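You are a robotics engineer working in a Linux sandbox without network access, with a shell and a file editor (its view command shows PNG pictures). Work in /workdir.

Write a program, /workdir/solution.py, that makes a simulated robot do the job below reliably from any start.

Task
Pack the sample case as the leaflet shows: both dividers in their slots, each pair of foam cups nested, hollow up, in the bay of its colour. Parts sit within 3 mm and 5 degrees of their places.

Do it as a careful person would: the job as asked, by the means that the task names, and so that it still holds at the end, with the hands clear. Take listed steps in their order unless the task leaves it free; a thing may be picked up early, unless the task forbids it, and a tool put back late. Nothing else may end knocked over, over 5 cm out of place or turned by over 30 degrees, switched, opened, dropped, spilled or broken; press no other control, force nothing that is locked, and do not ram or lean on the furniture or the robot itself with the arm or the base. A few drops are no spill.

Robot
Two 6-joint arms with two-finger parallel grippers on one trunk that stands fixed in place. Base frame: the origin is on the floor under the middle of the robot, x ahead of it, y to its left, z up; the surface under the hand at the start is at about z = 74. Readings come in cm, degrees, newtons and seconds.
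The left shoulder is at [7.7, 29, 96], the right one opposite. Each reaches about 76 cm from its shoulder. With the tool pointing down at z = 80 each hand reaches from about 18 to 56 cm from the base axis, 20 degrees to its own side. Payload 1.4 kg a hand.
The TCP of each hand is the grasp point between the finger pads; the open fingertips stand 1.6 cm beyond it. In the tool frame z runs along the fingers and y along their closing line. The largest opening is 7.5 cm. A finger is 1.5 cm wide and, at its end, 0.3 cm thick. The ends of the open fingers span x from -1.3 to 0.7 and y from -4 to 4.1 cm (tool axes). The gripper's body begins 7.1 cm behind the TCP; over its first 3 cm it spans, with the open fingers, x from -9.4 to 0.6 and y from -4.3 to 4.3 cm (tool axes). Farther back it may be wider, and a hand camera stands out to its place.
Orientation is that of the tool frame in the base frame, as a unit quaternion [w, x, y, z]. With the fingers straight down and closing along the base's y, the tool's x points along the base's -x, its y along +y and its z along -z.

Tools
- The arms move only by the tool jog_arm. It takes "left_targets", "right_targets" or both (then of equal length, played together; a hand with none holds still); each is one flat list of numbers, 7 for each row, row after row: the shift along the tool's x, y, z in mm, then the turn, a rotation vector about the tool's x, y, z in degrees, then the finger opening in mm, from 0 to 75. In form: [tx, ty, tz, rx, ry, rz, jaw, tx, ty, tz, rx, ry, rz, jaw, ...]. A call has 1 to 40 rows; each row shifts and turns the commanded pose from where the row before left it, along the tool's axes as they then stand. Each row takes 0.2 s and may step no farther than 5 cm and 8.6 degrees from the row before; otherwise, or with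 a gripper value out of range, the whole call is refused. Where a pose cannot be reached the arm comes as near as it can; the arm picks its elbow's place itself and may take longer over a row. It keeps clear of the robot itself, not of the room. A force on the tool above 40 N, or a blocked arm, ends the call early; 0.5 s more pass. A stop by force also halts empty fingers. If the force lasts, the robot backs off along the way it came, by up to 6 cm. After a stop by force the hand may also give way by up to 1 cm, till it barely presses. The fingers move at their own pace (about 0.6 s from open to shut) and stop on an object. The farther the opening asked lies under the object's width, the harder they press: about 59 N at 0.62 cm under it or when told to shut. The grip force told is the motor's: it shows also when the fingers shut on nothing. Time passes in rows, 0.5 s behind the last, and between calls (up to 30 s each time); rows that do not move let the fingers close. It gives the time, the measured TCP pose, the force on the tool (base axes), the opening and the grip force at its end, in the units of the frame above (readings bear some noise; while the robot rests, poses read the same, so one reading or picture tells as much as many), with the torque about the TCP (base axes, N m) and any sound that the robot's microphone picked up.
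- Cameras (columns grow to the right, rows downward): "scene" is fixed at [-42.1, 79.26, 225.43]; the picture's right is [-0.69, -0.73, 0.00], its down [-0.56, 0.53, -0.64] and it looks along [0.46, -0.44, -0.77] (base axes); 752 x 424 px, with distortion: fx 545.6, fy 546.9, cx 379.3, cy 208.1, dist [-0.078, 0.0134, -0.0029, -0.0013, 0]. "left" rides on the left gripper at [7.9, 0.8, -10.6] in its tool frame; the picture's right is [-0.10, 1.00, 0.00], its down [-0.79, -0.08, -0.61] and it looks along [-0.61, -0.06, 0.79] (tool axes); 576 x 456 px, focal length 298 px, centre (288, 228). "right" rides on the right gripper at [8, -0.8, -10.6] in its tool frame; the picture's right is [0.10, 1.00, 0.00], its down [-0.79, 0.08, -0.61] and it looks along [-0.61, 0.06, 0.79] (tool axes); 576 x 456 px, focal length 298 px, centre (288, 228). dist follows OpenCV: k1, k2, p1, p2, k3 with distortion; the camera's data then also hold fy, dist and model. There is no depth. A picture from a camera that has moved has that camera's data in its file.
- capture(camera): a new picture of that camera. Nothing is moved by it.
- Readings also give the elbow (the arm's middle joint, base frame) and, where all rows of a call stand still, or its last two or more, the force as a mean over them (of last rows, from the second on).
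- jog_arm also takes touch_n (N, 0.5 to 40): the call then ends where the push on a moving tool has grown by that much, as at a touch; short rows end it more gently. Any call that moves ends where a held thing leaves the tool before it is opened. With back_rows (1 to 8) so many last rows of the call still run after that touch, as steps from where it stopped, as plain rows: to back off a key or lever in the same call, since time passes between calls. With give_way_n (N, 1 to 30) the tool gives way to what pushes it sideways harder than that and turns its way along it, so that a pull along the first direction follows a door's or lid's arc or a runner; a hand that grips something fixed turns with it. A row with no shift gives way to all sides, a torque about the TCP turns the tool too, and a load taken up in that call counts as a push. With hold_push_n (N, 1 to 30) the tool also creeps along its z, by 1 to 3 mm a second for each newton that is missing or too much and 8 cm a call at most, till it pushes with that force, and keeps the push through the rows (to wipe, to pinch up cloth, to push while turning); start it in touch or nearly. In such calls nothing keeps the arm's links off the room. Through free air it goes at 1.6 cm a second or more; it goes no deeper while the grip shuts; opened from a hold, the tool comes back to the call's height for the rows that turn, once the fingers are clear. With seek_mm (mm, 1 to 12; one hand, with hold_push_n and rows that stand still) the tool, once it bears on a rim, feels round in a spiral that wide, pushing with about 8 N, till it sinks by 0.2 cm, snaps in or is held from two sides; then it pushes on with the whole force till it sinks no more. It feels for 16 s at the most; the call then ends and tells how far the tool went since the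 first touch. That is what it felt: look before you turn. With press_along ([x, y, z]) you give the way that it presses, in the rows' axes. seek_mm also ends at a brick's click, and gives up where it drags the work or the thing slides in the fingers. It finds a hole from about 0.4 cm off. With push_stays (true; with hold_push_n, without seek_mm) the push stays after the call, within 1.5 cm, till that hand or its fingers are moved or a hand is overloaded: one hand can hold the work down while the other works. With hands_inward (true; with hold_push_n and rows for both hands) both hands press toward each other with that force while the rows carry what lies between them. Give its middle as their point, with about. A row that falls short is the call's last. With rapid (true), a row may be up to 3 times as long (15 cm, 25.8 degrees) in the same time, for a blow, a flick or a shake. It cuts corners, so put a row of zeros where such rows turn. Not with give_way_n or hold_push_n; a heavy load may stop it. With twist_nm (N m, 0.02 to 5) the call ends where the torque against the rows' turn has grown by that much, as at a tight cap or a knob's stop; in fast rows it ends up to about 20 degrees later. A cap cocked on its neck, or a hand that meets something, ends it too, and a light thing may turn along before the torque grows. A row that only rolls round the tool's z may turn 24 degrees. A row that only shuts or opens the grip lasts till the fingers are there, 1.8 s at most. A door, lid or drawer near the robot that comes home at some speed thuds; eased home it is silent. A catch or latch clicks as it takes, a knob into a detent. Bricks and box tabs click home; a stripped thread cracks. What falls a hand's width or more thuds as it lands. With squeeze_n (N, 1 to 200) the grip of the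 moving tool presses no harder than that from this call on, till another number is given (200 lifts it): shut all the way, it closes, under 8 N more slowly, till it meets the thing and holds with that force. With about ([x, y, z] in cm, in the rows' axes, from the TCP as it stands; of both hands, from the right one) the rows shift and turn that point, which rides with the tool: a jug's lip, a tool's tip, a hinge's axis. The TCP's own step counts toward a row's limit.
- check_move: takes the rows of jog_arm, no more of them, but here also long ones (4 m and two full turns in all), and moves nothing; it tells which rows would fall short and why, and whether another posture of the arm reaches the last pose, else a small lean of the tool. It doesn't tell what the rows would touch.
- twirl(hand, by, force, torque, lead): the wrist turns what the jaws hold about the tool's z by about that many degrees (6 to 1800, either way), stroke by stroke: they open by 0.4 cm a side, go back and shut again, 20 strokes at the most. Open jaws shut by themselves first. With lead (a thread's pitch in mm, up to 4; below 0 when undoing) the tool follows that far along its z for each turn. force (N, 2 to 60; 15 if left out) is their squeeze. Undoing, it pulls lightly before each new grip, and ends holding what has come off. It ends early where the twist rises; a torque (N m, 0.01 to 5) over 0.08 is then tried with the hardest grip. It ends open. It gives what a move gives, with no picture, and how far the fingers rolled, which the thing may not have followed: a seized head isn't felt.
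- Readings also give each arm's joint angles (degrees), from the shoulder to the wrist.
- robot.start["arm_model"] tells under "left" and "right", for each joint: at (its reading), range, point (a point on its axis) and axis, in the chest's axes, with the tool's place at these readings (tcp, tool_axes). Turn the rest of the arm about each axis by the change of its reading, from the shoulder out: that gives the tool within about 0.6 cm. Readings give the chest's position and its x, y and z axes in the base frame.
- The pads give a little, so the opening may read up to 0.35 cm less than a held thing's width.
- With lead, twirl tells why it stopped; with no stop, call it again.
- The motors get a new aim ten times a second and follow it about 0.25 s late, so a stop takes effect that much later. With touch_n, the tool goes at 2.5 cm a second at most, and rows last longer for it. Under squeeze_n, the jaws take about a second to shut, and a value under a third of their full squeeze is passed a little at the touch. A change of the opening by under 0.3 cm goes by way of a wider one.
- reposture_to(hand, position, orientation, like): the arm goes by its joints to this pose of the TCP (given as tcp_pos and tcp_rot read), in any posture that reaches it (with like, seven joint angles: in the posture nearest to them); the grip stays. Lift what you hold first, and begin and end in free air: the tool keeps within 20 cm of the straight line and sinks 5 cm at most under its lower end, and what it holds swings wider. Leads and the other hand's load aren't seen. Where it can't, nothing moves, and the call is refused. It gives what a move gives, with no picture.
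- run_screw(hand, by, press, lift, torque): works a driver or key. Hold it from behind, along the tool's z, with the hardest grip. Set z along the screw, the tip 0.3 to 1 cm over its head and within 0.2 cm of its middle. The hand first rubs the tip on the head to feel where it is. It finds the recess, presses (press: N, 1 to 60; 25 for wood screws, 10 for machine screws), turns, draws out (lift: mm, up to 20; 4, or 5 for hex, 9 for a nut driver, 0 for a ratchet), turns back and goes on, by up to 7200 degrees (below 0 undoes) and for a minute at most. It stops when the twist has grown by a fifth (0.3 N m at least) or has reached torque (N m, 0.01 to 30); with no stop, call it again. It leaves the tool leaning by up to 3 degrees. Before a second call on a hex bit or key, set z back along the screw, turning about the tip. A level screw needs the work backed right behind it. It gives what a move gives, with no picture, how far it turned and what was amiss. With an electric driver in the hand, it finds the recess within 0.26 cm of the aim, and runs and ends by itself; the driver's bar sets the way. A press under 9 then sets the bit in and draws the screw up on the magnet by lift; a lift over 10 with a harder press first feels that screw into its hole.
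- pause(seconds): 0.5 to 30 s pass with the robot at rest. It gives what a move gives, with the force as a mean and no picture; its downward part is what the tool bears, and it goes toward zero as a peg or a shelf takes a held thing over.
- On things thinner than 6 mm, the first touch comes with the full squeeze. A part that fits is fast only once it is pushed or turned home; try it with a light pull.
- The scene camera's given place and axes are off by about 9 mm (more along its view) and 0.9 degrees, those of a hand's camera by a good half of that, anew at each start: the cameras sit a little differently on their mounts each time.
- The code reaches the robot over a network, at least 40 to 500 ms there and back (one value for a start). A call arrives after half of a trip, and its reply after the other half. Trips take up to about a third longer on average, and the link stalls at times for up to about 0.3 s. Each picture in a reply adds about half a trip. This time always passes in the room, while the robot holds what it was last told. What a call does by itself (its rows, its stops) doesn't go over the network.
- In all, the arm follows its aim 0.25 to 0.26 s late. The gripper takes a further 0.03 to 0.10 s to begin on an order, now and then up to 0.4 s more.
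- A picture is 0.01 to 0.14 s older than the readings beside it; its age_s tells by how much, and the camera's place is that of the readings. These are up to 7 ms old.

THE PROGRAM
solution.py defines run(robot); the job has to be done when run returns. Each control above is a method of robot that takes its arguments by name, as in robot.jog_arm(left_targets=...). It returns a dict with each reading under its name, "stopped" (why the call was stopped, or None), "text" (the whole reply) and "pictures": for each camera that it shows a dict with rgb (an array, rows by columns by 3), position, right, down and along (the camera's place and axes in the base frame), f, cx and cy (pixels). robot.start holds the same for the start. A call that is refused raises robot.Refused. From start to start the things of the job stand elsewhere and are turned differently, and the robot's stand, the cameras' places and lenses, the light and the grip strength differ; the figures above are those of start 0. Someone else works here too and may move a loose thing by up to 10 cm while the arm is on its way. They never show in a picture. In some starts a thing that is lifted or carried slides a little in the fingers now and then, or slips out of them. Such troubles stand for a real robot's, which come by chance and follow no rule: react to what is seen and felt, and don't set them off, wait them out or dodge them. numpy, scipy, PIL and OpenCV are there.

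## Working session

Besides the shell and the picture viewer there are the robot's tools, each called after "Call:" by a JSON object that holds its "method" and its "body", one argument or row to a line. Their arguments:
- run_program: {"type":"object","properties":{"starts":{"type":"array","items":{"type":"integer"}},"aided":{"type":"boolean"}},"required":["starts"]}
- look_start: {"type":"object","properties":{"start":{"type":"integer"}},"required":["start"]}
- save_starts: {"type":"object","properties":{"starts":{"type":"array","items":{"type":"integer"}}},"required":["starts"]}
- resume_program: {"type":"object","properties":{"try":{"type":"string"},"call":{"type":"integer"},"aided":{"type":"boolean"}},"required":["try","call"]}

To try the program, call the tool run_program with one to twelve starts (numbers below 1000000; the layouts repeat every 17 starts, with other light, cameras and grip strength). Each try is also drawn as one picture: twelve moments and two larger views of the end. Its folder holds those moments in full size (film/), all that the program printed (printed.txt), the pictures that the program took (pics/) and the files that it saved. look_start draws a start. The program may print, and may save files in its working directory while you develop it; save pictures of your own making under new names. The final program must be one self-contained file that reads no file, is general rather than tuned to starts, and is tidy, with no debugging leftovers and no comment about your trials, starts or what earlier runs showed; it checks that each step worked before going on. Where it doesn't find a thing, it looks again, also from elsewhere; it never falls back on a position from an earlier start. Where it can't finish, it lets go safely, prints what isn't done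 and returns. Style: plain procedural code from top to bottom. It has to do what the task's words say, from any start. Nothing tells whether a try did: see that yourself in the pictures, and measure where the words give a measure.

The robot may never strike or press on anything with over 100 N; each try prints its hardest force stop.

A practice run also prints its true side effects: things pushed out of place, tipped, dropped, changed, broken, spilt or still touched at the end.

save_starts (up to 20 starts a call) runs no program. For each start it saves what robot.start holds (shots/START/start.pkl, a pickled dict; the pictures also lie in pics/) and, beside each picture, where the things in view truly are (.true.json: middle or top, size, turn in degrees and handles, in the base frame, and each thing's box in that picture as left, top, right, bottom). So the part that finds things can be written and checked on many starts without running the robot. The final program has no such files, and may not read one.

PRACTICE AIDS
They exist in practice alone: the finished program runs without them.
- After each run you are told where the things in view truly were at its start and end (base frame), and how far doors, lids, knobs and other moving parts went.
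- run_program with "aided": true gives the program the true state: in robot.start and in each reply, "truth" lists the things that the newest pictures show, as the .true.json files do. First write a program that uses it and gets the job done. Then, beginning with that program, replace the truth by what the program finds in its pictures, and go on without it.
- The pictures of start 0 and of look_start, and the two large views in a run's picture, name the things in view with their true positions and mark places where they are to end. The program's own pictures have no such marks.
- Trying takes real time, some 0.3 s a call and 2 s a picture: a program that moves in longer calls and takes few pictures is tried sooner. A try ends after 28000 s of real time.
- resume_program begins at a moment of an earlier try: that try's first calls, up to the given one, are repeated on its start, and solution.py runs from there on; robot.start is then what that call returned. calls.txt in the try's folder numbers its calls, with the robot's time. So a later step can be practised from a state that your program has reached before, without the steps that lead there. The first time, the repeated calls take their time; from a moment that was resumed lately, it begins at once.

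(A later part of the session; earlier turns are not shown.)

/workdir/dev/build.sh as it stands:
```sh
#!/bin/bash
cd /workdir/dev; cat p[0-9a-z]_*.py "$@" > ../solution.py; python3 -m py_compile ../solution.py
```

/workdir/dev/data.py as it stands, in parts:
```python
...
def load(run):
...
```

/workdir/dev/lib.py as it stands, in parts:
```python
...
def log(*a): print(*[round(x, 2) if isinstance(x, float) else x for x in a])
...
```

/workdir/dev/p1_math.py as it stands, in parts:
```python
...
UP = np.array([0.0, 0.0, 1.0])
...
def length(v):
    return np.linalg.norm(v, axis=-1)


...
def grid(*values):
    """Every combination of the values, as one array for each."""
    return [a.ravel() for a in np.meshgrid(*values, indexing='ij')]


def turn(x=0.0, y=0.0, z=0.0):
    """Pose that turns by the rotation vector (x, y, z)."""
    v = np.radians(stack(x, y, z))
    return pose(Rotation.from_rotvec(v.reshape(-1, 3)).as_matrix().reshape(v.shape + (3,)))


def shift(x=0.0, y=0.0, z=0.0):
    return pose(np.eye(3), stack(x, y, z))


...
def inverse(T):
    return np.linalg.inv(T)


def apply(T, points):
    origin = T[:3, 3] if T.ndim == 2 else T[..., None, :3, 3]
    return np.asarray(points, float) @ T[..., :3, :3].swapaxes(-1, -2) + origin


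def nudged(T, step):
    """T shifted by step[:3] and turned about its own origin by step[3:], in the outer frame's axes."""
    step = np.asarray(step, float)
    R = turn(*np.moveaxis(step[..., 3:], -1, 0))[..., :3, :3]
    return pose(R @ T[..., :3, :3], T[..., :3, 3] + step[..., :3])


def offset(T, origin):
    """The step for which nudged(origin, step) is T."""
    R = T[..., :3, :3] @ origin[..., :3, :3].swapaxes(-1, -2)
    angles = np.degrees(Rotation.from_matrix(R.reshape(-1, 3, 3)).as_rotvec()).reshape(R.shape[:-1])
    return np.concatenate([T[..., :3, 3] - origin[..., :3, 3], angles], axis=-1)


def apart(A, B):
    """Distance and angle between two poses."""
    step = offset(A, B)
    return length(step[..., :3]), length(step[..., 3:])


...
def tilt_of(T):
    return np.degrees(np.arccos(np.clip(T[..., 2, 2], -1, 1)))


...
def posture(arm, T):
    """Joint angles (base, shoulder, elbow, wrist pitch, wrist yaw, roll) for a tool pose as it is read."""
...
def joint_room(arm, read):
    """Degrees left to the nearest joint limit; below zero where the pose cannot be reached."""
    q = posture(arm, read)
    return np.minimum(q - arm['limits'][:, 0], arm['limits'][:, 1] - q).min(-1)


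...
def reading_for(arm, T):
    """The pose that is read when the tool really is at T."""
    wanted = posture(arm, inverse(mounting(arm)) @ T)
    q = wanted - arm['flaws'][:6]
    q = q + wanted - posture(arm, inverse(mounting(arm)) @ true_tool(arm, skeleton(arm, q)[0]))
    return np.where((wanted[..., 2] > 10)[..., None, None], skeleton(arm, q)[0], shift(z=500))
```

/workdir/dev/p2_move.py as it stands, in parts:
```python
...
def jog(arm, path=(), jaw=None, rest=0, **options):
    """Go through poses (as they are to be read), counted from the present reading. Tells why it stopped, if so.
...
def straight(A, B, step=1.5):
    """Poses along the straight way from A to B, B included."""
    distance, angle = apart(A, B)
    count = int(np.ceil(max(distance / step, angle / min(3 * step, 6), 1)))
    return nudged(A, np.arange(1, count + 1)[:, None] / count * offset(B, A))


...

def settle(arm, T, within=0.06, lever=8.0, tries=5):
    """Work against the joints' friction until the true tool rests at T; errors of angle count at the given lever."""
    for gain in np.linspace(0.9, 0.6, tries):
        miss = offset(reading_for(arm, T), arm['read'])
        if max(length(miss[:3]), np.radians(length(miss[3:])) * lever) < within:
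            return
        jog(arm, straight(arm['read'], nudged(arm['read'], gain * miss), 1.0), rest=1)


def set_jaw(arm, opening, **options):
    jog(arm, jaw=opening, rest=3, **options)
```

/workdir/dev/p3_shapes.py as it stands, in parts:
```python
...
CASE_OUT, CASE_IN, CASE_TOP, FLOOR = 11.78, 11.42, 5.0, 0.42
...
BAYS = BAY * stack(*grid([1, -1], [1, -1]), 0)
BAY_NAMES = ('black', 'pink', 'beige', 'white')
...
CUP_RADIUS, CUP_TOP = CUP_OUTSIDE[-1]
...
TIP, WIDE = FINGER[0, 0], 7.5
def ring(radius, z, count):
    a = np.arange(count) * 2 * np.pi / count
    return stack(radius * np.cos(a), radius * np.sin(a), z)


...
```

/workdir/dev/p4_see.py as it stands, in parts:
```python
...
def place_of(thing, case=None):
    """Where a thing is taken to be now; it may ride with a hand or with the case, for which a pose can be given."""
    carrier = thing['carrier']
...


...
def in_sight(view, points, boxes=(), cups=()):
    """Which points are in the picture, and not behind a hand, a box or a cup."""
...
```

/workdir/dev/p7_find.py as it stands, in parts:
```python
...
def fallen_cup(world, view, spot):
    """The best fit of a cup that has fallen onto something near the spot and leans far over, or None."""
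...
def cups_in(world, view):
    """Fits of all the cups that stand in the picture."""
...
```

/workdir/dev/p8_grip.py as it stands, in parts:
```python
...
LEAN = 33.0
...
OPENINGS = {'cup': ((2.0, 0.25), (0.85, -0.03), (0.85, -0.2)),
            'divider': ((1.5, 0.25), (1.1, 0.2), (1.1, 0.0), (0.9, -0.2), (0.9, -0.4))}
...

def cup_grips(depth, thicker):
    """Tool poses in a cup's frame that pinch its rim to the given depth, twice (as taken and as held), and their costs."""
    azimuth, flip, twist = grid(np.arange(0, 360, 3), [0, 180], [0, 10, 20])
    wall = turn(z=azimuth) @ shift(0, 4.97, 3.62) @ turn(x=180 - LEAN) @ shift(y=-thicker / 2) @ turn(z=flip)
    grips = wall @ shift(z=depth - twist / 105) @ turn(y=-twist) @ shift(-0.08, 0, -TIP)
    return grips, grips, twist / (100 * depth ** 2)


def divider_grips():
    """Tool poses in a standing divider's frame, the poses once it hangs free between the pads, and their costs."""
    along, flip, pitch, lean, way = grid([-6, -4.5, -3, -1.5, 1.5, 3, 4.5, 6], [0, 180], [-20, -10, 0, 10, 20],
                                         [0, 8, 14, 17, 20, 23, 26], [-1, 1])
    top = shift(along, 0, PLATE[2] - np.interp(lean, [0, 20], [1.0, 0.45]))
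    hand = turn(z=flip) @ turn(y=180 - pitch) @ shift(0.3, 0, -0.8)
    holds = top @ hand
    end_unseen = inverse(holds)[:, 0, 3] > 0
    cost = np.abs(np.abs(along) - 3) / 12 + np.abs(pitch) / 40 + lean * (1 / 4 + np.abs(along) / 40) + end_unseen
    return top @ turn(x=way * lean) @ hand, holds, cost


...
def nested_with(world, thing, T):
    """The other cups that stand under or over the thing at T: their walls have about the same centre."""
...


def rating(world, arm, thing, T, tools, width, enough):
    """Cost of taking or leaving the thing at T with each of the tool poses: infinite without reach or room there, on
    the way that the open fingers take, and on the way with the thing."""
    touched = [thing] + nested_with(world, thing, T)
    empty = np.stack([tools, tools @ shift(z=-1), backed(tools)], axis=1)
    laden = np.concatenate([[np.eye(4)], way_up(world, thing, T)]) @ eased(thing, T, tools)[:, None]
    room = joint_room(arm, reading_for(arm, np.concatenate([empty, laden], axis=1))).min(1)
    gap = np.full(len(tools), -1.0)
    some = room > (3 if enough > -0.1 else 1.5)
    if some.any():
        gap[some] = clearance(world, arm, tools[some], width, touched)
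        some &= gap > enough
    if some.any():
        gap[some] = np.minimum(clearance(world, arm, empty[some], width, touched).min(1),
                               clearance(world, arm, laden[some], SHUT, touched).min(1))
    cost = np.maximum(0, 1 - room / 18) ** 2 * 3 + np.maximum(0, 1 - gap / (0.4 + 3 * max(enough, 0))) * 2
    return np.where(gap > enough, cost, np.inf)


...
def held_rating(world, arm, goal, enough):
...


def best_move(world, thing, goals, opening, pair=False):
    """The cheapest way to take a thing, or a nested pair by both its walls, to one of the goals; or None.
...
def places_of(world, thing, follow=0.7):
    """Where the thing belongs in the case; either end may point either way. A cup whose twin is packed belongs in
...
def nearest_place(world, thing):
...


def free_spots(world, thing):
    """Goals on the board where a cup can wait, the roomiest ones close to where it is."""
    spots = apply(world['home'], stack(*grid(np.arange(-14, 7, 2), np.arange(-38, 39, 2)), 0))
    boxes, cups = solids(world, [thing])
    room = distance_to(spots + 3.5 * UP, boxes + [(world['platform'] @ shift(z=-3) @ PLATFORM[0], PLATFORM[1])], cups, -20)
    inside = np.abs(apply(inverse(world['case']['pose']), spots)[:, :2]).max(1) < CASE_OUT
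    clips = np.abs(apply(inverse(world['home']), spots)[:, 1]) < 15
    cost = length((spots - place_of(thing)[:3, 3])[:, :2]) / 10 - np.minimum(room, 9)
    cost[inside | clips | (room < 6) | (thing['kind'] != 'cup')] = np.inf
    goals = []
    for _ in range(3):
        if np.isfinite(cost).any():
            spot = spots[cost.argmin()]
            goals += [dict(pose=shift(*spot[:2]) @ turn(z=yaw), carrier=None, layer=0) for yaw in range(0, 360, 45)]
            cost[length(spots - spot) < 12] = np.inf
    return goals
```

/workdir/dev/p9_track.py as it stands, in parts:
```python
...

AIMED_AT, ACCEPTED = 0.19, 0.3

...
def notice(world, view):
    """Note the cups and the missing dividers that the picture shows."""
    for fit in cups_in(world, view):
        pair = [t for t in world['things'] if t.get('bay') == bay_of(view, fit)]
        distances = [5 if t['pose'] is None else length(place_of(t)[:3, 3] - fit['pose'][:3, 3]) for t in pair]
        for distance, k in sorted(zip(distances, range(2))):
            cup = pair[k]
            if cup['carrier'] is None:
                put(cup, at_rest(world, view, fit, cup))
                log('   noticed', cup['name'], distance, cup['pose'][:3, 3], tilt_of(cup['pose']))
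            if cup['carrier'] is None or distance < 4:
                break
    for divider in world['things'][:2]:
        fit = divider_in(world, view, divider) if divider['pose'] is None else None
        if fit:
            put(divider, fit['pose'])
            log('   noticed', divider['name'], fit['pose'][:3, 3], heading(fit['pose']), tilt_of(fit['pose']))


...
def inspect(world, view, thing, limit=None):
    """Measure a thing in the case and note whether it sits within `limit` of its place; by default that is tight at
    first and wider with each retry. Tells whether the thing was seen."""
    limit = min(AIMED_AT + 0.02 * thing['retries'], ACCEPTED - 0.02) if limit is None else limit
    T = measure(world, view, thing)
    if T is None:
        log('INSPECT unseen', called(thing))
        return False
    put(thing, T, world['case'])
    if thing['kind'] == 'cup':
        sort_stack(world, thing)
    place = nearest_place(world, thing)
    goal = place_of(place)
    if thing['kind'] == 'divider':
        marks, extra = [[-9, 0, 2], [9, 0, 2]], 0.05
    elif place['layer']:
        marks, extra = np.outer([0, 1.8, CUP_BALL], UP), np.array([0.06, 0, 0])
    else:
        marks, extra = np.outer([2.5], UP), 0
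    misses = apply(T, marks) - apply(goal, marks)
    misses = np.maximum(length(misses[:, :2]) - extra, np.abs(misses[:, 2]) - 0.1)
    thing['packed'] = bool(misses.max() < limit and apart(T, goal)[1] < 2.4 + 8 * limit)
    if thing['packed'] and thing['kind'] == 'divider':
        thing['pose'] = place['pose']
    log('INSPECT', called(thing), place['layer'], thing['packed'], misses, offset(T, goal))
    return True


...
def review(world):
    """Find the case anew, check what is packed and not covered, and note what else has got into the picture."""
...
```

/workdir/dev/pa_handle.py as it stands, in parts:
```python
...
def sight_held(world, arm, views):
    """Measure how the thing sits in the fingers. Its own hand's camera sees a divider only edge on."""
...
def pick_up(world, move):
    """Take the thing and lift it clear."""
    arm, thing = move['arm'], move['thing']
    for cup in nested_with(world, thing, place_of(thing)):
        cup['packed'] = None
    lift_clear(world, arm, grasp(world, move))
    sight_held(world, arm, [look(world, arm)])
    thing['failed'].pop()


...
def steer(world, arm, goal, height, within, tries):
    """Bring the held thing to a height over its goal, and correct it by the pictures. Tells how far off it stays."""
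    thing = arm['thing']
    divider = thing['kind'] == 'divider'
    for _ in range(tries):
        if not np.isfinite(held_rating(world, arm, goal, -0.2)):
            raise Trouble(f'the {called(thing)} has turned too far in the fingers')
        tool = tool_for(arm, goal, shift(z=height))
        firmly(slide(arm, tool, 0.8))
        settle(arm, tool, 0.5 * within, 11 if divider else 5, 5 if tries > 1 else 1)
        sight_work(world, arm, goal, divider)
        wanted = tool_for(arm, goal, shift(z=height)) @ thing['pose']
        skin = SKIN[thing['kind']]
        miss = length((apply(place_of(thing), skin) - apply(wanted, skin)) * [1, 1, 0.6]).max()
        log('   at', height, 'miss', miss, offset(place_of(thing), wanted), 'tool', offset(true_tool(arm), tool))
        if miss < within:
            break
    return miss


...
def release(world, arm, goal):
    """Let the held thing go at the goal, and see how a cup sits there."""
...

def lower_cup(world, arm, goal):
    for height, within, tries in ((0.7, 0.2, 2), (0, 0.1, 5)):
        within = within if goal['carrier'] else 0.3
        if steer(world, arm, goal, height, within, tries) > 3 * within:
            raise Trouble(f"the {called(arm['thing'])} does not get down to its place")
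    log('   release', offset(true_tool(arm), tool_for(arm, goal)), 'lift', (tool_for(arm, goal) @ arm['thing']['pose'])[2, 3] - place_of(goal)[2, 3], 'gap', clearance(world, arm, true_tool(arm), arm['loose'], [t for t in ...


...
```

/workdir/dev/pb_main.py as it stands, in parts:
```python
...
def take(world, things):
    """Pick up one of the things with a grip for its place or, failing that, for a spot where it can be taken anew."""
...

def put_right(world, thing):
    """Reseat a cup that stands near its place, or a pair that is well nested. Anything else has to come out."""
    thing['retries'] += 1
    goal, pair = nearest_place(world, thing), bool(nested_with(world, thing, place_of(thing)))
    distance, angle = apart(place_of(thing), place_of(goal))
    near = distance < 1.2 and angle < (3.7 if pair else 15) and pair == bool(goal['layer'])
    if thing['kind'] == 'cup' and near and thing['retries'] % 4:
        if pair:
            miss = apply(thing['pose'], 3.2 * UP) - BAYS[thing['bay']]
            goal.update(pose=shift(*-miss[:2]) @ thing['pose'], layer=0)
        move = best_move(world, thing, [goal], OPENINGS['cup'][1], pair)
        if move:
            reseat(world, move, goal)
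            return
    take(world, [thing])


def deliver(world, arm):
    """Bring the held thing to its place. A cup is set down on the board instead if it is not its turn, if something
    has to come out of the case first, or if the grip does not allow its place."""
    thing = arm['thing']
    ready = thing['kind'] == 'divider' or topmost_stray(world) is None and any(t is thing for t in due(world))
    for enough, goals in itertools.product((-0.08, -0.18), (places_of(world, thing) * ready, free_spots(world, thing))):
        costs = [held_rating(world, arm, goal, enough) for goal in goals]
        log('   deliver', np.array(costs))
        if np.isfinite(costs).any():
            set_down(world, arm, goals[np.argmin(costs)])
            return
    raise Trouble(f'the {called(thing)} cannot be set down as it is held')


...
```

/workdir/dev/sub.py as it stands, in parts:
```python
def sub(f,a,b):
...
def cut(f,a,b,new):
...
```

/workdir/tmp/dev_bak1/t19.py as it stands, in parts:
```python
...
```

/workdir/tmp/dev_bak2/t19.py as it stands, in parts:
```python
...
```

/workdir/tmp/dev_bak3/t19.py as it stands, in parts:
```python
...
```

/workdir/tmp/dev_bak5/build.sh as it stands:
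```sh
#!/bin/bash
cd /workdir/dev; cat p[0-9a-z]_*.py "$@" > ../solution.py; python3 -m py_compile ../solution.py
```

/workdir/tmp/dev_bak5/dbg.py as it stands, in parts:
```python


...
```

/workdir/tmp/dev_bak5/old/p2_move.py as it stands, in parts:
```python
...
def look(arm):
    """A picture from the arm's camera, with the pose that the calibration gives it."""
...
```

```bash
cd /workdir/dev; cat > /tmp/ed.py <<'EOF'
from sub import *
# settle
cut('p2_move.py','def settle(','def set_jaw','''def settle(arm, T, within=0.06, lever=8.0, tries=8):
    """Work against the joints' friction until the true tool rests at T; errors of angle count at the given lever.
    Small steps come out unevenly, so each further try is content with a little less."""
    for k in range(tries):
        miss = offset(reading_for(arm, T), arm['read'])
        if max(length(miss[:3]), np.radians(length(miss[3:])) * lever) < within + 0.012 * k:
            return
        jog(arm, straight(arm['read'], nudged(arm['read'], max(0.9 - 0.1 * k, 0.6) * miss), 1.0), rest=1)


''')
sub('pa_handle.py',"11 if divider else 5, 5 if tries > 1 else 1)","11 if divider else 5, 8 if tries > 1 else 1)")
sub('p8_grip.py','''    room = joint_room(arm, reading_for(arm, np.concatenate([empty, laden], axis=1))).min(1)
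''','''    reads = reading_for(arm, np.concatenate([empty, laden], axis=1))
    room = joint_room(arm, reads).min(1)
''')
sub('p8_grip.py','''    return np.where(gap > enough, cost, np.inf)
''','''    stretch = np.maximum(0, 55 - posture(arm, reads[:, 0])[:, 2]) / 22
    return np.where(gap > enough, cost + stretch ** 2, np.inf)
''')
# holds
cut('p8_grip.py','def cup_grips','def divider_grips','''def cup_grips(depth, thicker):
    """Tool poses in a cup's frame that pinch its rim to the given depth, the poses once the cup has swung round to lie
    flat between the pads, and their costs."""
    azimuth, flip, twist = grid(np.arange(0, 360, 3), [0, 180], [0, 10, 20])
    wall = turn(z=azimuth) @ shift(0, 4.97, 3.62) @ turn(x=180 - LEAN) @ shift(y=-thicker / 2) @ turn(z=flip)
    grips = wall @ shift(z=depth - twist / 105) @ turn(y=-twist) @ shift(-0.08, 0, -TIP)
    way = np.cos(np.radians(flip))
    swing = turn(2.6 * way, twist / 20 - 1, way * (0.26 * twist - 5.2))
    return grips, grips @ shift(z=1.1) @ swing @ shift(z=-1.1), twist / (100 * depth ** 2)


''')
sub('pa_handle.py',"""    sight_held(world, arm, [look(world, arm)])
    thing['failed'].pop()
""","""    sight_held(world, arm, [look(world, arm)])
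""")
sub('pa_handle.py',"""        lower_cup(world, arm, goal)
    release(world, arm, goal)


def reseat""","""        lower_cup(world, arm, goal)
    release(world, arm, goal)
    if goal['carrier'] is not None:
        thing['failed'].pop()


def reseat""")
sub('p8_grip.py','''def free_spots(world, thing):''','''def onward_cost(world, thing, spot):
    """What it would cost to bring the thing to its place once it stands at the spot."""
    now = dict(thing)
    thing.update(pose=spot['pose'], carrier=None)
    move = best_move(world, thing, places_of(world, thing), OPENINGS[thing['kind']][0])
    thing.update(now)
    return 10 if move is None else min(move['cost'], 10)


def free_spots(world, thing):''')
sub('pb_main.py','''        costs = [held_rating(world, arm, goal, enough) for goal in goals]
''','''        costs = np.array([held_rating(world, arm, goal, enough) for goal in goals])
        for k in np.flatnonzero(np.isfinite(costs)):
            costs[k] += onward_cost(world, thing, goals[k]) if goals[k]['carrier'] is None else 0
''')
# thresholds
sub('p9_track.py',"AIMED_AT, ACCEPTED = 0.19, 0.3","AIMED_AT, ACCEPTED = 0.23, 0.3")
sub('p9_track.py',"min(AIMED_AT + 0.02 * thing['retries'], ACCEPTED - 0.02)","min(AIMED_AT + 0.015 * thing['retries'], ACCEPTED - 0.02)")
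sub('p9_track.py',"np.array([0.06, 0, 0])","np.array([0.04, 0, 0])")
sub('p9_track.py',"< 2.4 + 8 * limit","< 2.1 + 8 * limit")
# fallen cups
sub('p9_track.py','''    for fit in cups_in(world, view):
        pair =''','''    fits = cups_in(world, view)
    if any(t['packed'] for t in world['things']) and any(t['pose'] is None for t in world['things'][2:]):
        for bay in apply(world['case']['pose'], BAYS):
            fit = fallen_cup(world, view, bay) if in_sight(view, ring(3, CASE_TOP, 6) + bay).any() else None
            if fit and tilt_of(fit['pose']) > 15:
                fits = [f for f in fits if length((f['pose'] - fit['pose'])[:3] @ [0, 0, CUP_TOP, 1]) > 3] + [fit]
    for fit in fits:
        pair =''')
cut('pb_main.py','def put_right','def deliver','''def put_right(world, thing):
    """Reseat a cup that stands near its place, or a pair that is well nested. Anything else has to come out."""
    thing['retries'] += 1
    goal, pair = nearest_place(world, thing), bool(nested_with(world, thing, place_of(thing)))
    distance, angle = apart(place_of(thing), place_of(goal))
    near = distance < 1.2 and angle < (3.7 if pair else 15) and pair == bool(goal['layer'])
    if thing['kind'] == 'cup' and near and thing['retries'] % 4:
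        if pair:
            miss = apply(thing['pose'], 3.2 * UP) - BAYS[thing['bay']]
            goal.update(pose=shift(*-miss[:2]) @ thing['pose'], layer=0)
        for opening in OPENINGS['cup'][1:]:
            move = best_move(world, thing, [goal], opening, pair)
            if move:
                reseat(world, move, goal)
                return
    take(world, [thing])
    if any(t['pose'] is None for t in world['things']):
        review(world)


''')
EOF
PYTHONPATH=. python3 /tmp/ed.py; cat t19.py; cat > /tmp/a.py <<'EOF'
from lib import *
import re
R=[]
for run in sorted(glob.glob('../runs/020_*')):
    L=open(run+'/log.txt').read().split('\n')[:700]
    for i,l in enumerate(L):
        if l.startswith('[view') and 'pick_up<take<next' in l and L[i+1].split()[1] in BAY_NAMES:
            n=int(l.split()[1][:-1]); d=pickle.load(open(f'{run}/view{n:03d}.pkl','rb')); a=[x for x in d['world']['arms'] if x['hand']==d['hand']][0]
            g=inverse(a['thing']['pose'])
            e=pickle.load(open(f'{run}/view{n+1:03d}.pkl','rb')); b=[x for x in e['world']['arms'] if x['hand']==d['hand']][0]
            if b['thing'] is None: continue
            h=inverse(b['thing']['pose'])
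            best=min(((apart(G,g)[0]+apart(G,g)[1]).min(),j) for j,(G,H,_) in enumerate([cup_grips(x,0) for x in (.72,.56)]))
            G,H,_=cup_grips((.72,.56)[best[1]],0); k=(apart(G,g)[0]+apart(G,g)[1]).argmin()
            R.append((*apart(G[k],h),*apart(H[k],h)))
print(np.percentile(R,[10,50,90],axis=0))
EOF
PYTHONPATH=.:$PYTHONPATH python3 /tmp/a.py
```

```text
from lib import *
for s in map(int,sys.argv[1:]) if len(sys.argv)>1 else range(17):
    W=true_world(s); out=[]; t0=time.time(); C=W['case']['pose']
    for th in W['things']: th.update(failed=[],packed=None)
    for th in W['things'][:2]:
        m=best_move(W,th,places_of(W,th),OPENINGS['divider'][0])
        out.append('None' if m is None else '%s %.1f'%(m['arm']['hand'][0],m['cost']))
        put(th,place_of(places_of(W,th)[0]))
    f=lambda m:' --  ' if m is None else '%s%.1f:%d'%(m['arm']['hand'][0],m['cost'],round(np.degrees(np.arcsin(abs(m['grip'][:3,2]@np.cross(UP,unit((m['grip']@shift(.08,0,TIP))[:3,3]*[1,1,0])))))/10))
    for th in W['things'][2:]:
        o=[]; tw=twin(W,th); keep=dict(tw)
        o.append(f(best_move(W,th,places_of(W,th),OPENINGS['cup'][0])))
        g=places_of(W,th)[0]
        tw.update(packed=True,pose=g['pose'],carrier=g['carrier'])
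        o.append(f(best_move(W,th,places_of(W,th),OPENINGS['cup'][0])))
        tw.update(keep)
        out.append('/'.join(o))
    for th in W['things'][2:]:
        g=places_of(W,th)[0]; th.update(packed=True,pose=g['pose'],carrier=g['carrier'])
    out.append('\n     ')
    for th in W['things'][3::2]:
        tw=twin(W,th); o=[]; k1,k2=dict(th),dict(tw); g=dict(nearest_place(W,th),layer=0)
        o.append(f(best_move(W,th,places_of(W,th),OPENINGS['cup'][1])))
        for dx,dy in ((.35,.35),(-.35,.35),(.35,-.35),(-.35,-.35)):
            th['pose']=shift(dx,dy)@k1['pose']; tw['pose']=shift(dx,dy)@k2['pose']
            o.append(f(best_move(W,th,[g],OPENINGS['cup'][1],True)))
        th.update(k1); tw.update(k2); out.append('/'.join(o))
    print(s,' | '.join(out),round(time.time()-t0,1),flush=True)Traceback (most recent call last):
  File "/tmp/a.py", line 7, in <module>
    if l.startswith('[view') and 'pick_up<take<next' in l and L[i+1].split()[1] in BAY_NAMES:
                                                              ~^^^^^
IndexError: list index out of range
```

```bash
cd /workdir/dev; sed -i 's/for i,l in enumerate(L):/for i,l in enumerate(L[:-1]):/' /tmp/a.py; PYTHONPATH=.:$PYTHONPATH python3 /tmp/a.py; (python3 t19.py 0 1 2 3 4 5 6 7 > /tmp/o1 & python3 t19.py 8 9 10 11 12 13 14 15 16 > /tmp/o2; wait); cat /tmp/o1 /tmp/o2
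```

```text
[[0.08 2.43 0.07 0.81]
 [0.14 5.07 0.13 1.89]
 [0.21 7.65 0.2  2.95]]
0 r 0.4 | r 0.2 | r0.6:1/l0.0:0 | r1.7:0/r0.2:0 | r2.3:0/r0.3:0 | l0.6:1/l0.3:1 | r0.7:1/r0.3:1 | r0.7:1/r0.3:1 | l1.0:2/l0.0:0 | r1.2:2/r0.2:0 | 
      | r1.7:1/r1.0:2/r2.5:1/l1.1:2/l3.2:1 | l1.7:1/r1.1:2/r3.2:1/l1.0:2/l2.5:1 | r1.7:0/l1.1:2/r1.0:2/l2.4:1/l1.1:2 | l2.0:0/r2.4:1/r1.1:2/l1.1:2/l1.4:2 60.5
1 r 0.0 | r 0.0 | l1.0:2/l0.0:0 | r1.1:1/r0.0:0 | r1.0:2/r0.0:0 | l0.9:0/l0.0:0 | r0.6:1/r0.0:0 | l1.0:2/l0.1:0 | l0.9:2/l0.0:0 | r1.4:2/r0.5:0 | 
      | r1.7:1/r1.0:2/r2.5:1/l1.1:2/l3.2:1 | l1.7:1/r1.1:2/r3.2:1/l1.0:2/l2.4:2 | r1.7:1/l1.1:2/r1.0:2/l2.4:1/l1.1:2 | r1.9:1/r2.7:1/r1.1:2/r1.1:2/l1.0:2 57.3
2 l 0.0 | l 0.0 | l1.0:2/l0.0:0 | r0.6:1/r0.0:0 | r1.0:2/r0.2:0 | l1.0:2/l0.0:0 | l1.0:2/l0.0:0 | l1.1:1/l0.0:0 | l0.6:1/l0.0:0 | r1.0:2/r0.4:1 | 
      | l1.7:1/l1.0:2/r2.4:2/l1.1:2/l3.2:1 | r2.0:0/r1.1:2/l3.2:1/l1.0:2/l2.5:1 | l1.7:0/l1.1:2/r1.1:2/l2.7:1/l1.1:2 | r1.9:1/r2.4:1/r1.1:2/l1.1:2/l1.0:2 62.7
3 l 0.6 | l 0.3 | l1.0:2/l0.0:0 | l0.6:1/l0.0:0 | r1.0:2/r0.0:0 | l1.7:2/l0.0:0 | r1.2:2/l0.0:0 | l1.0:2/l0.0:0 | l1.0:2/l0.0:0 | r1.3:1/r0.0:0 | 
      | l1.7:1/l1.0:2/l2.5:1/l1.1:2/l3.2:1 | r2.0:0/r1.1:2/r3.2:1/l1.0:2/l2.5:1 | l1.7:0/l1.1:2/l3.0:1/l2.4:1/l2.3:2 | l2.1:1/r2.4:1/l4.9:2/l1.1:2/l1.3:2 70.2
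4 l 0.3 | l 0.2 | l1.0:2/l0.0:0 | l0.6:1/l0.0:0 | r1.0:2/r0.0:0 | l0.9:1/l0.1:0 | r1.2:2/l0.0:0 | l1.1:2/l0.6:1 | l0.7:1/l0.3:1 | r1.3:1/r0.0:0 | 
      | l1.7:1/l1.0:2/l2.5:1/l1.1:2/l3.2:1 | l2.0:1/r1.1:2/r3.2:1/l1.0:2/l2.5:1 | l1.7:0/l1.1:2/r1.7:2/l2.4:1/l1.1:2 | l2.0:0/r2.4:1/r1.1:2/l1.1:2/l1.0:2 63.0
5 l 1.3 | l 7.9 | l1.1:2/l0.0:0 | r0.6:1/r0.0:0 | r1.7:2/r0.9:1 | l1.8:1/l0.4:0 | l1.3:2/r0.5:0 | l1.0:2/l0.0:0 | l1.1:0/l0.0:0 | r1.4:0/r0.3:0 | 
      | l1.7:1/l1.0:2/r2.4:2/l1.1:2/l3.2:1 | l1.7:1/r1.1:2/r3.2:1/l1.0:2/l2.5:1 | r1.7:1/r2.3:2/r1.0:2/l3.6:2/l1.1:2 | r1.7:0/r3.6:2/r1.1:2/l2.3:2/l1.0:2 57.7
6 l 0.2 | l 0.2 | l0.6:1/l0.0:0 | r0.6:1/r0.0:0 | r0.6:1/r0.0:0 | l0.9:1/l0.5:0 | r0.6:1/l0.0:0 | l1.0:2/l0.2:0 | l1.0:2/l0.4:1 | r1.1:2/r0.5:1 | 
      | l1.7:1/l1.0:2/l2.5:1/l1.1:2/l3.2:1 | l1.7:1/r1.1:2/r3.2:1/l1.0:2/l2.5:1 | r1.7:1/l1.1:2/r1.0:2/l2.4:1/l1.1:2 | r1.8:0/r2.4:1/r1.1:2/l1.1:2/l1.0:2 62.9
7 l 0.1 | l 0.1 | l0.6:1/l0.1:0 | r0.6:1/r0.0:0 | r0.8:1/r0.0:0 | l2.7:1/l2.5:0 | r0.8:1/l0.0:0 | l1.0:2/l0.4:1 | l0.6:1/l0.0:0 | r1.1:1/r0.0:0 | 
      | l1.7:1/l1.0:2/r2.4:2/l1.1:2/l3.2:1 | l1.8:0/l1.1:2/r3.2:1/l1.0:2/l2.5:1 | l1.7:0/l1.1:2/r1.0:2/l2.5:1/l1.1:2 | r1.9:0/r2.4:1/r1.1:2/l1.1:2/l1.0:2 58.0
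8 r 0.3 | r 0.2 | l1.0:2/l0.0:0 | r0.7:1/r0.3:0 | r0.9:2/r0.0:0 | r1.3:1/r0.0:0 | r0.6:1/r0.3:1 | l1.0:2/l0.0:0 | l1.0:2/l0.0:0 | r1.0:2/r0.0:0 | 
      | r1.7:1/r1.0:2/r2.5:1/l1.1:2/l3.2:1 | l1.7:1/r1.1:2/r3.2:1/r1.0:2/l2.5:2 | r1.7:1/r1.1:2/r1.0:2/l2.4:1/l1.1:2 | l2.0:0/r2.4:1/r1.1:2/r1.1:2/l3.0:1 61.5
9 l 0.5 | l 0.4 | l1.0:2/l0.0:0 | r0.6:1/r0.0:0 | r1.7:0/r0.0:0 | l1.1:2/l0.6:1 | r0.9:2/l0.0:0 | l1.0:2/l0.0:0 | l1.0:2/l0.0:0 | r1.4:1/r0.0:0 | 
      | r1.7:1/l1.0:2/r2.5:1/l1.1:2/l3.2:1 | l1.7:1/r1.1:2/r3.2:1/l1.0:2/l2.5:1 | l1.7:0/l1.1:2/r1.0:2/l2.4:1/l1.1:2 | l2.0:0/r2.4:1/r1.1:2/l1.1:2/l1.0:2 62.3
10 r 0.0 | r 0.0 | l1.0:2/l0.0:0 | r1.1:0/r0.0:0 | r0.9:2/r0.2:0 | r2.0:1/l0.3:0 | r0.6:1/r0.0:0 | r1.5:2/l0.0:0 | l1.2:0/l0.0:0 | r1.0:2/r0.0:0 | 
      | r1.7:1/r1.0:2/r2.5:1/l1.1:2/l3.2:1 | l1.7:1/r1.1:2/r3.2:1/l1.0:2/l2.4:2 | r1.7:1/l1.1:2/r1.0:2/l2.4:1/l1.1:2 | r1.9:1/r2.7:1/r1.1:2/r1.1:2/l1.0:2 69.8
11 r 0.7 | r 0.3 | l1.0:2/l0.0:0 | r1.0:2/r0.6:0 | r0.6:1/r0.0:0 | r1.2:2/l0.5:0 | r1.0:2/r0.6:2 | r1.3:1/l0.0:0 | l1.0:2/l0.0:0 | r1.0:2/r0.0:0 | 
      | r1.7:1/r1.0:2/r2.5:1/l1.1:2/l3.2:1 | r2.0:0/r1.1:2/r3.2:1/r1.0:2/r2.5:1 | r1.7:0/r1.1:2/r1.3:2/l2.4:1/l4.6:2 | l2.0:0/r2.4:1/r2.1:2/l1.1:2/l3.0:1 66.0
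12 l 0.5 | l 0.4 | l1.0:2/l0.0:0 | r0.6:1/r0.0:0 | r1.7:0/r0.0:0 | l1.6:1/l1.0:1 | r0.9:2/l0.0:0 | l1.0:2/l0.0:0 | l0.9:2/l0.0:0 | r1.0:2/r0.0:0 | 
      | r1.7:1/l1.0:2/r2.5:1/l1.1:2/l3.2:1 | l1.7:1/r1.1:2/r3.2:1/l1.0:2/l2.5:1 | l1.7:0/l1.1:2/r1.0:2/l2.4:1/l1.1:2 | l2.0:0/r2.4:1/r1.1:2/l1.1:2/l1.0:2 59.6
13 l 0.3 | l 0.2 | l1.0:2/l0.0:0 | l0.6:1/l0.0:0 | r1.0:2/r0.0:0 | l1.4:1/l0.1:0 | r1.2:2/l0.0:0 | r1.0:2/l0.0:0 | l0.9:2/l0.0:0 | r1.0:2/r0.0:0 | 
      | l1.7:1/l1.0:2/l2.5:1/l1.1:2/l3.2:1 | l2.0:1/r1.1:2/r3.2:1/l1.0:2/l2.5:1 | l1.7:0/l1.1:2/r1.7:2/l2.4:1/l1.1:2 | l2.0:0/r2.4:1/r1.1:2/l1.1:2/l1.0:2 59.0
14 l 1.3 | l 7.9 | l2.0:0/l0.4:1 | r0.6:1/r0.0:0 | r0.6:1/r0.0:0 | l1.0:2/l0.3:0 | r1.4:0/r0.0:0 | l1.0:2/l0.0:0 | l0.6:1/l0.0:0 | r1.5:0/r0.4:0 | 
      | l1.7:1/l1.0:2/r2.4:2/l1.1:2/l3.2:1 | l1.7:1/r1.1:2/r3.2:1/l1.0:2/l2.5:1 | r1.7:1/r2.3:2/r1.0:2/l3.6:2/l1.1:2 | r1.7:0/r3.6:2/r1.1:2/l2.3:2/l1.0:2 52.2
15 l 0.1 | l 0.1 | l0.6:1/l0.0:0 | r0.6:1/r0.0:0 | r0.8:1/r0.0:0 | l1.6:1/l0.9:0 | r0.8:1/l0.0:0 | l1.0:2/l0.3:1 | l1.0:2/l0.0:0 | r1.1:0/r0.0:0 | 
      | l1.7:1/l1.0:2/r2.4:2/l1.1:2/l3.2:1 | l1.8:0/l1.1:2/r3.2:1/l1.0:2/l2.5:1 | l1.7:0/l1.1:2/r1.0:2/l2.5:1/l1.1:2 | r1.9:0/r2.4:1/r1.1:2/l1.1:2/l1.0:2 58.4
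16 l 0.5 | l 0.4 | l1.1:2/l0.6:2 | r0.6:1/r0.0:0 | r1.0:2/r0.0:0 | l0.6:1/l0.0:0 | r1.0:2/r0.0:0 | l1.0:2/l0.0:0 | l0.9:2/l0.0:0 | r1.3:1/r0.0:0 | 
      | r1.7:1/l1.0:2/r2.5:1/l1.1:2/l3.2:1 | l1.7:1/r1.1:2/r3.2:1/l1.0:2/l2.5:1 | l1.7:0/l1.1:2/r1.0:2/l2.4:1/l1.1:2 | l2.0:0/r2.4:1/r1.1:2/l1.1:2/l1.0:2 62.3
```

```bash
cd /workdir/dev; ./build.sh dbg.py; wc -l ../solution.py
```

```text
1962 ../solution.py
```

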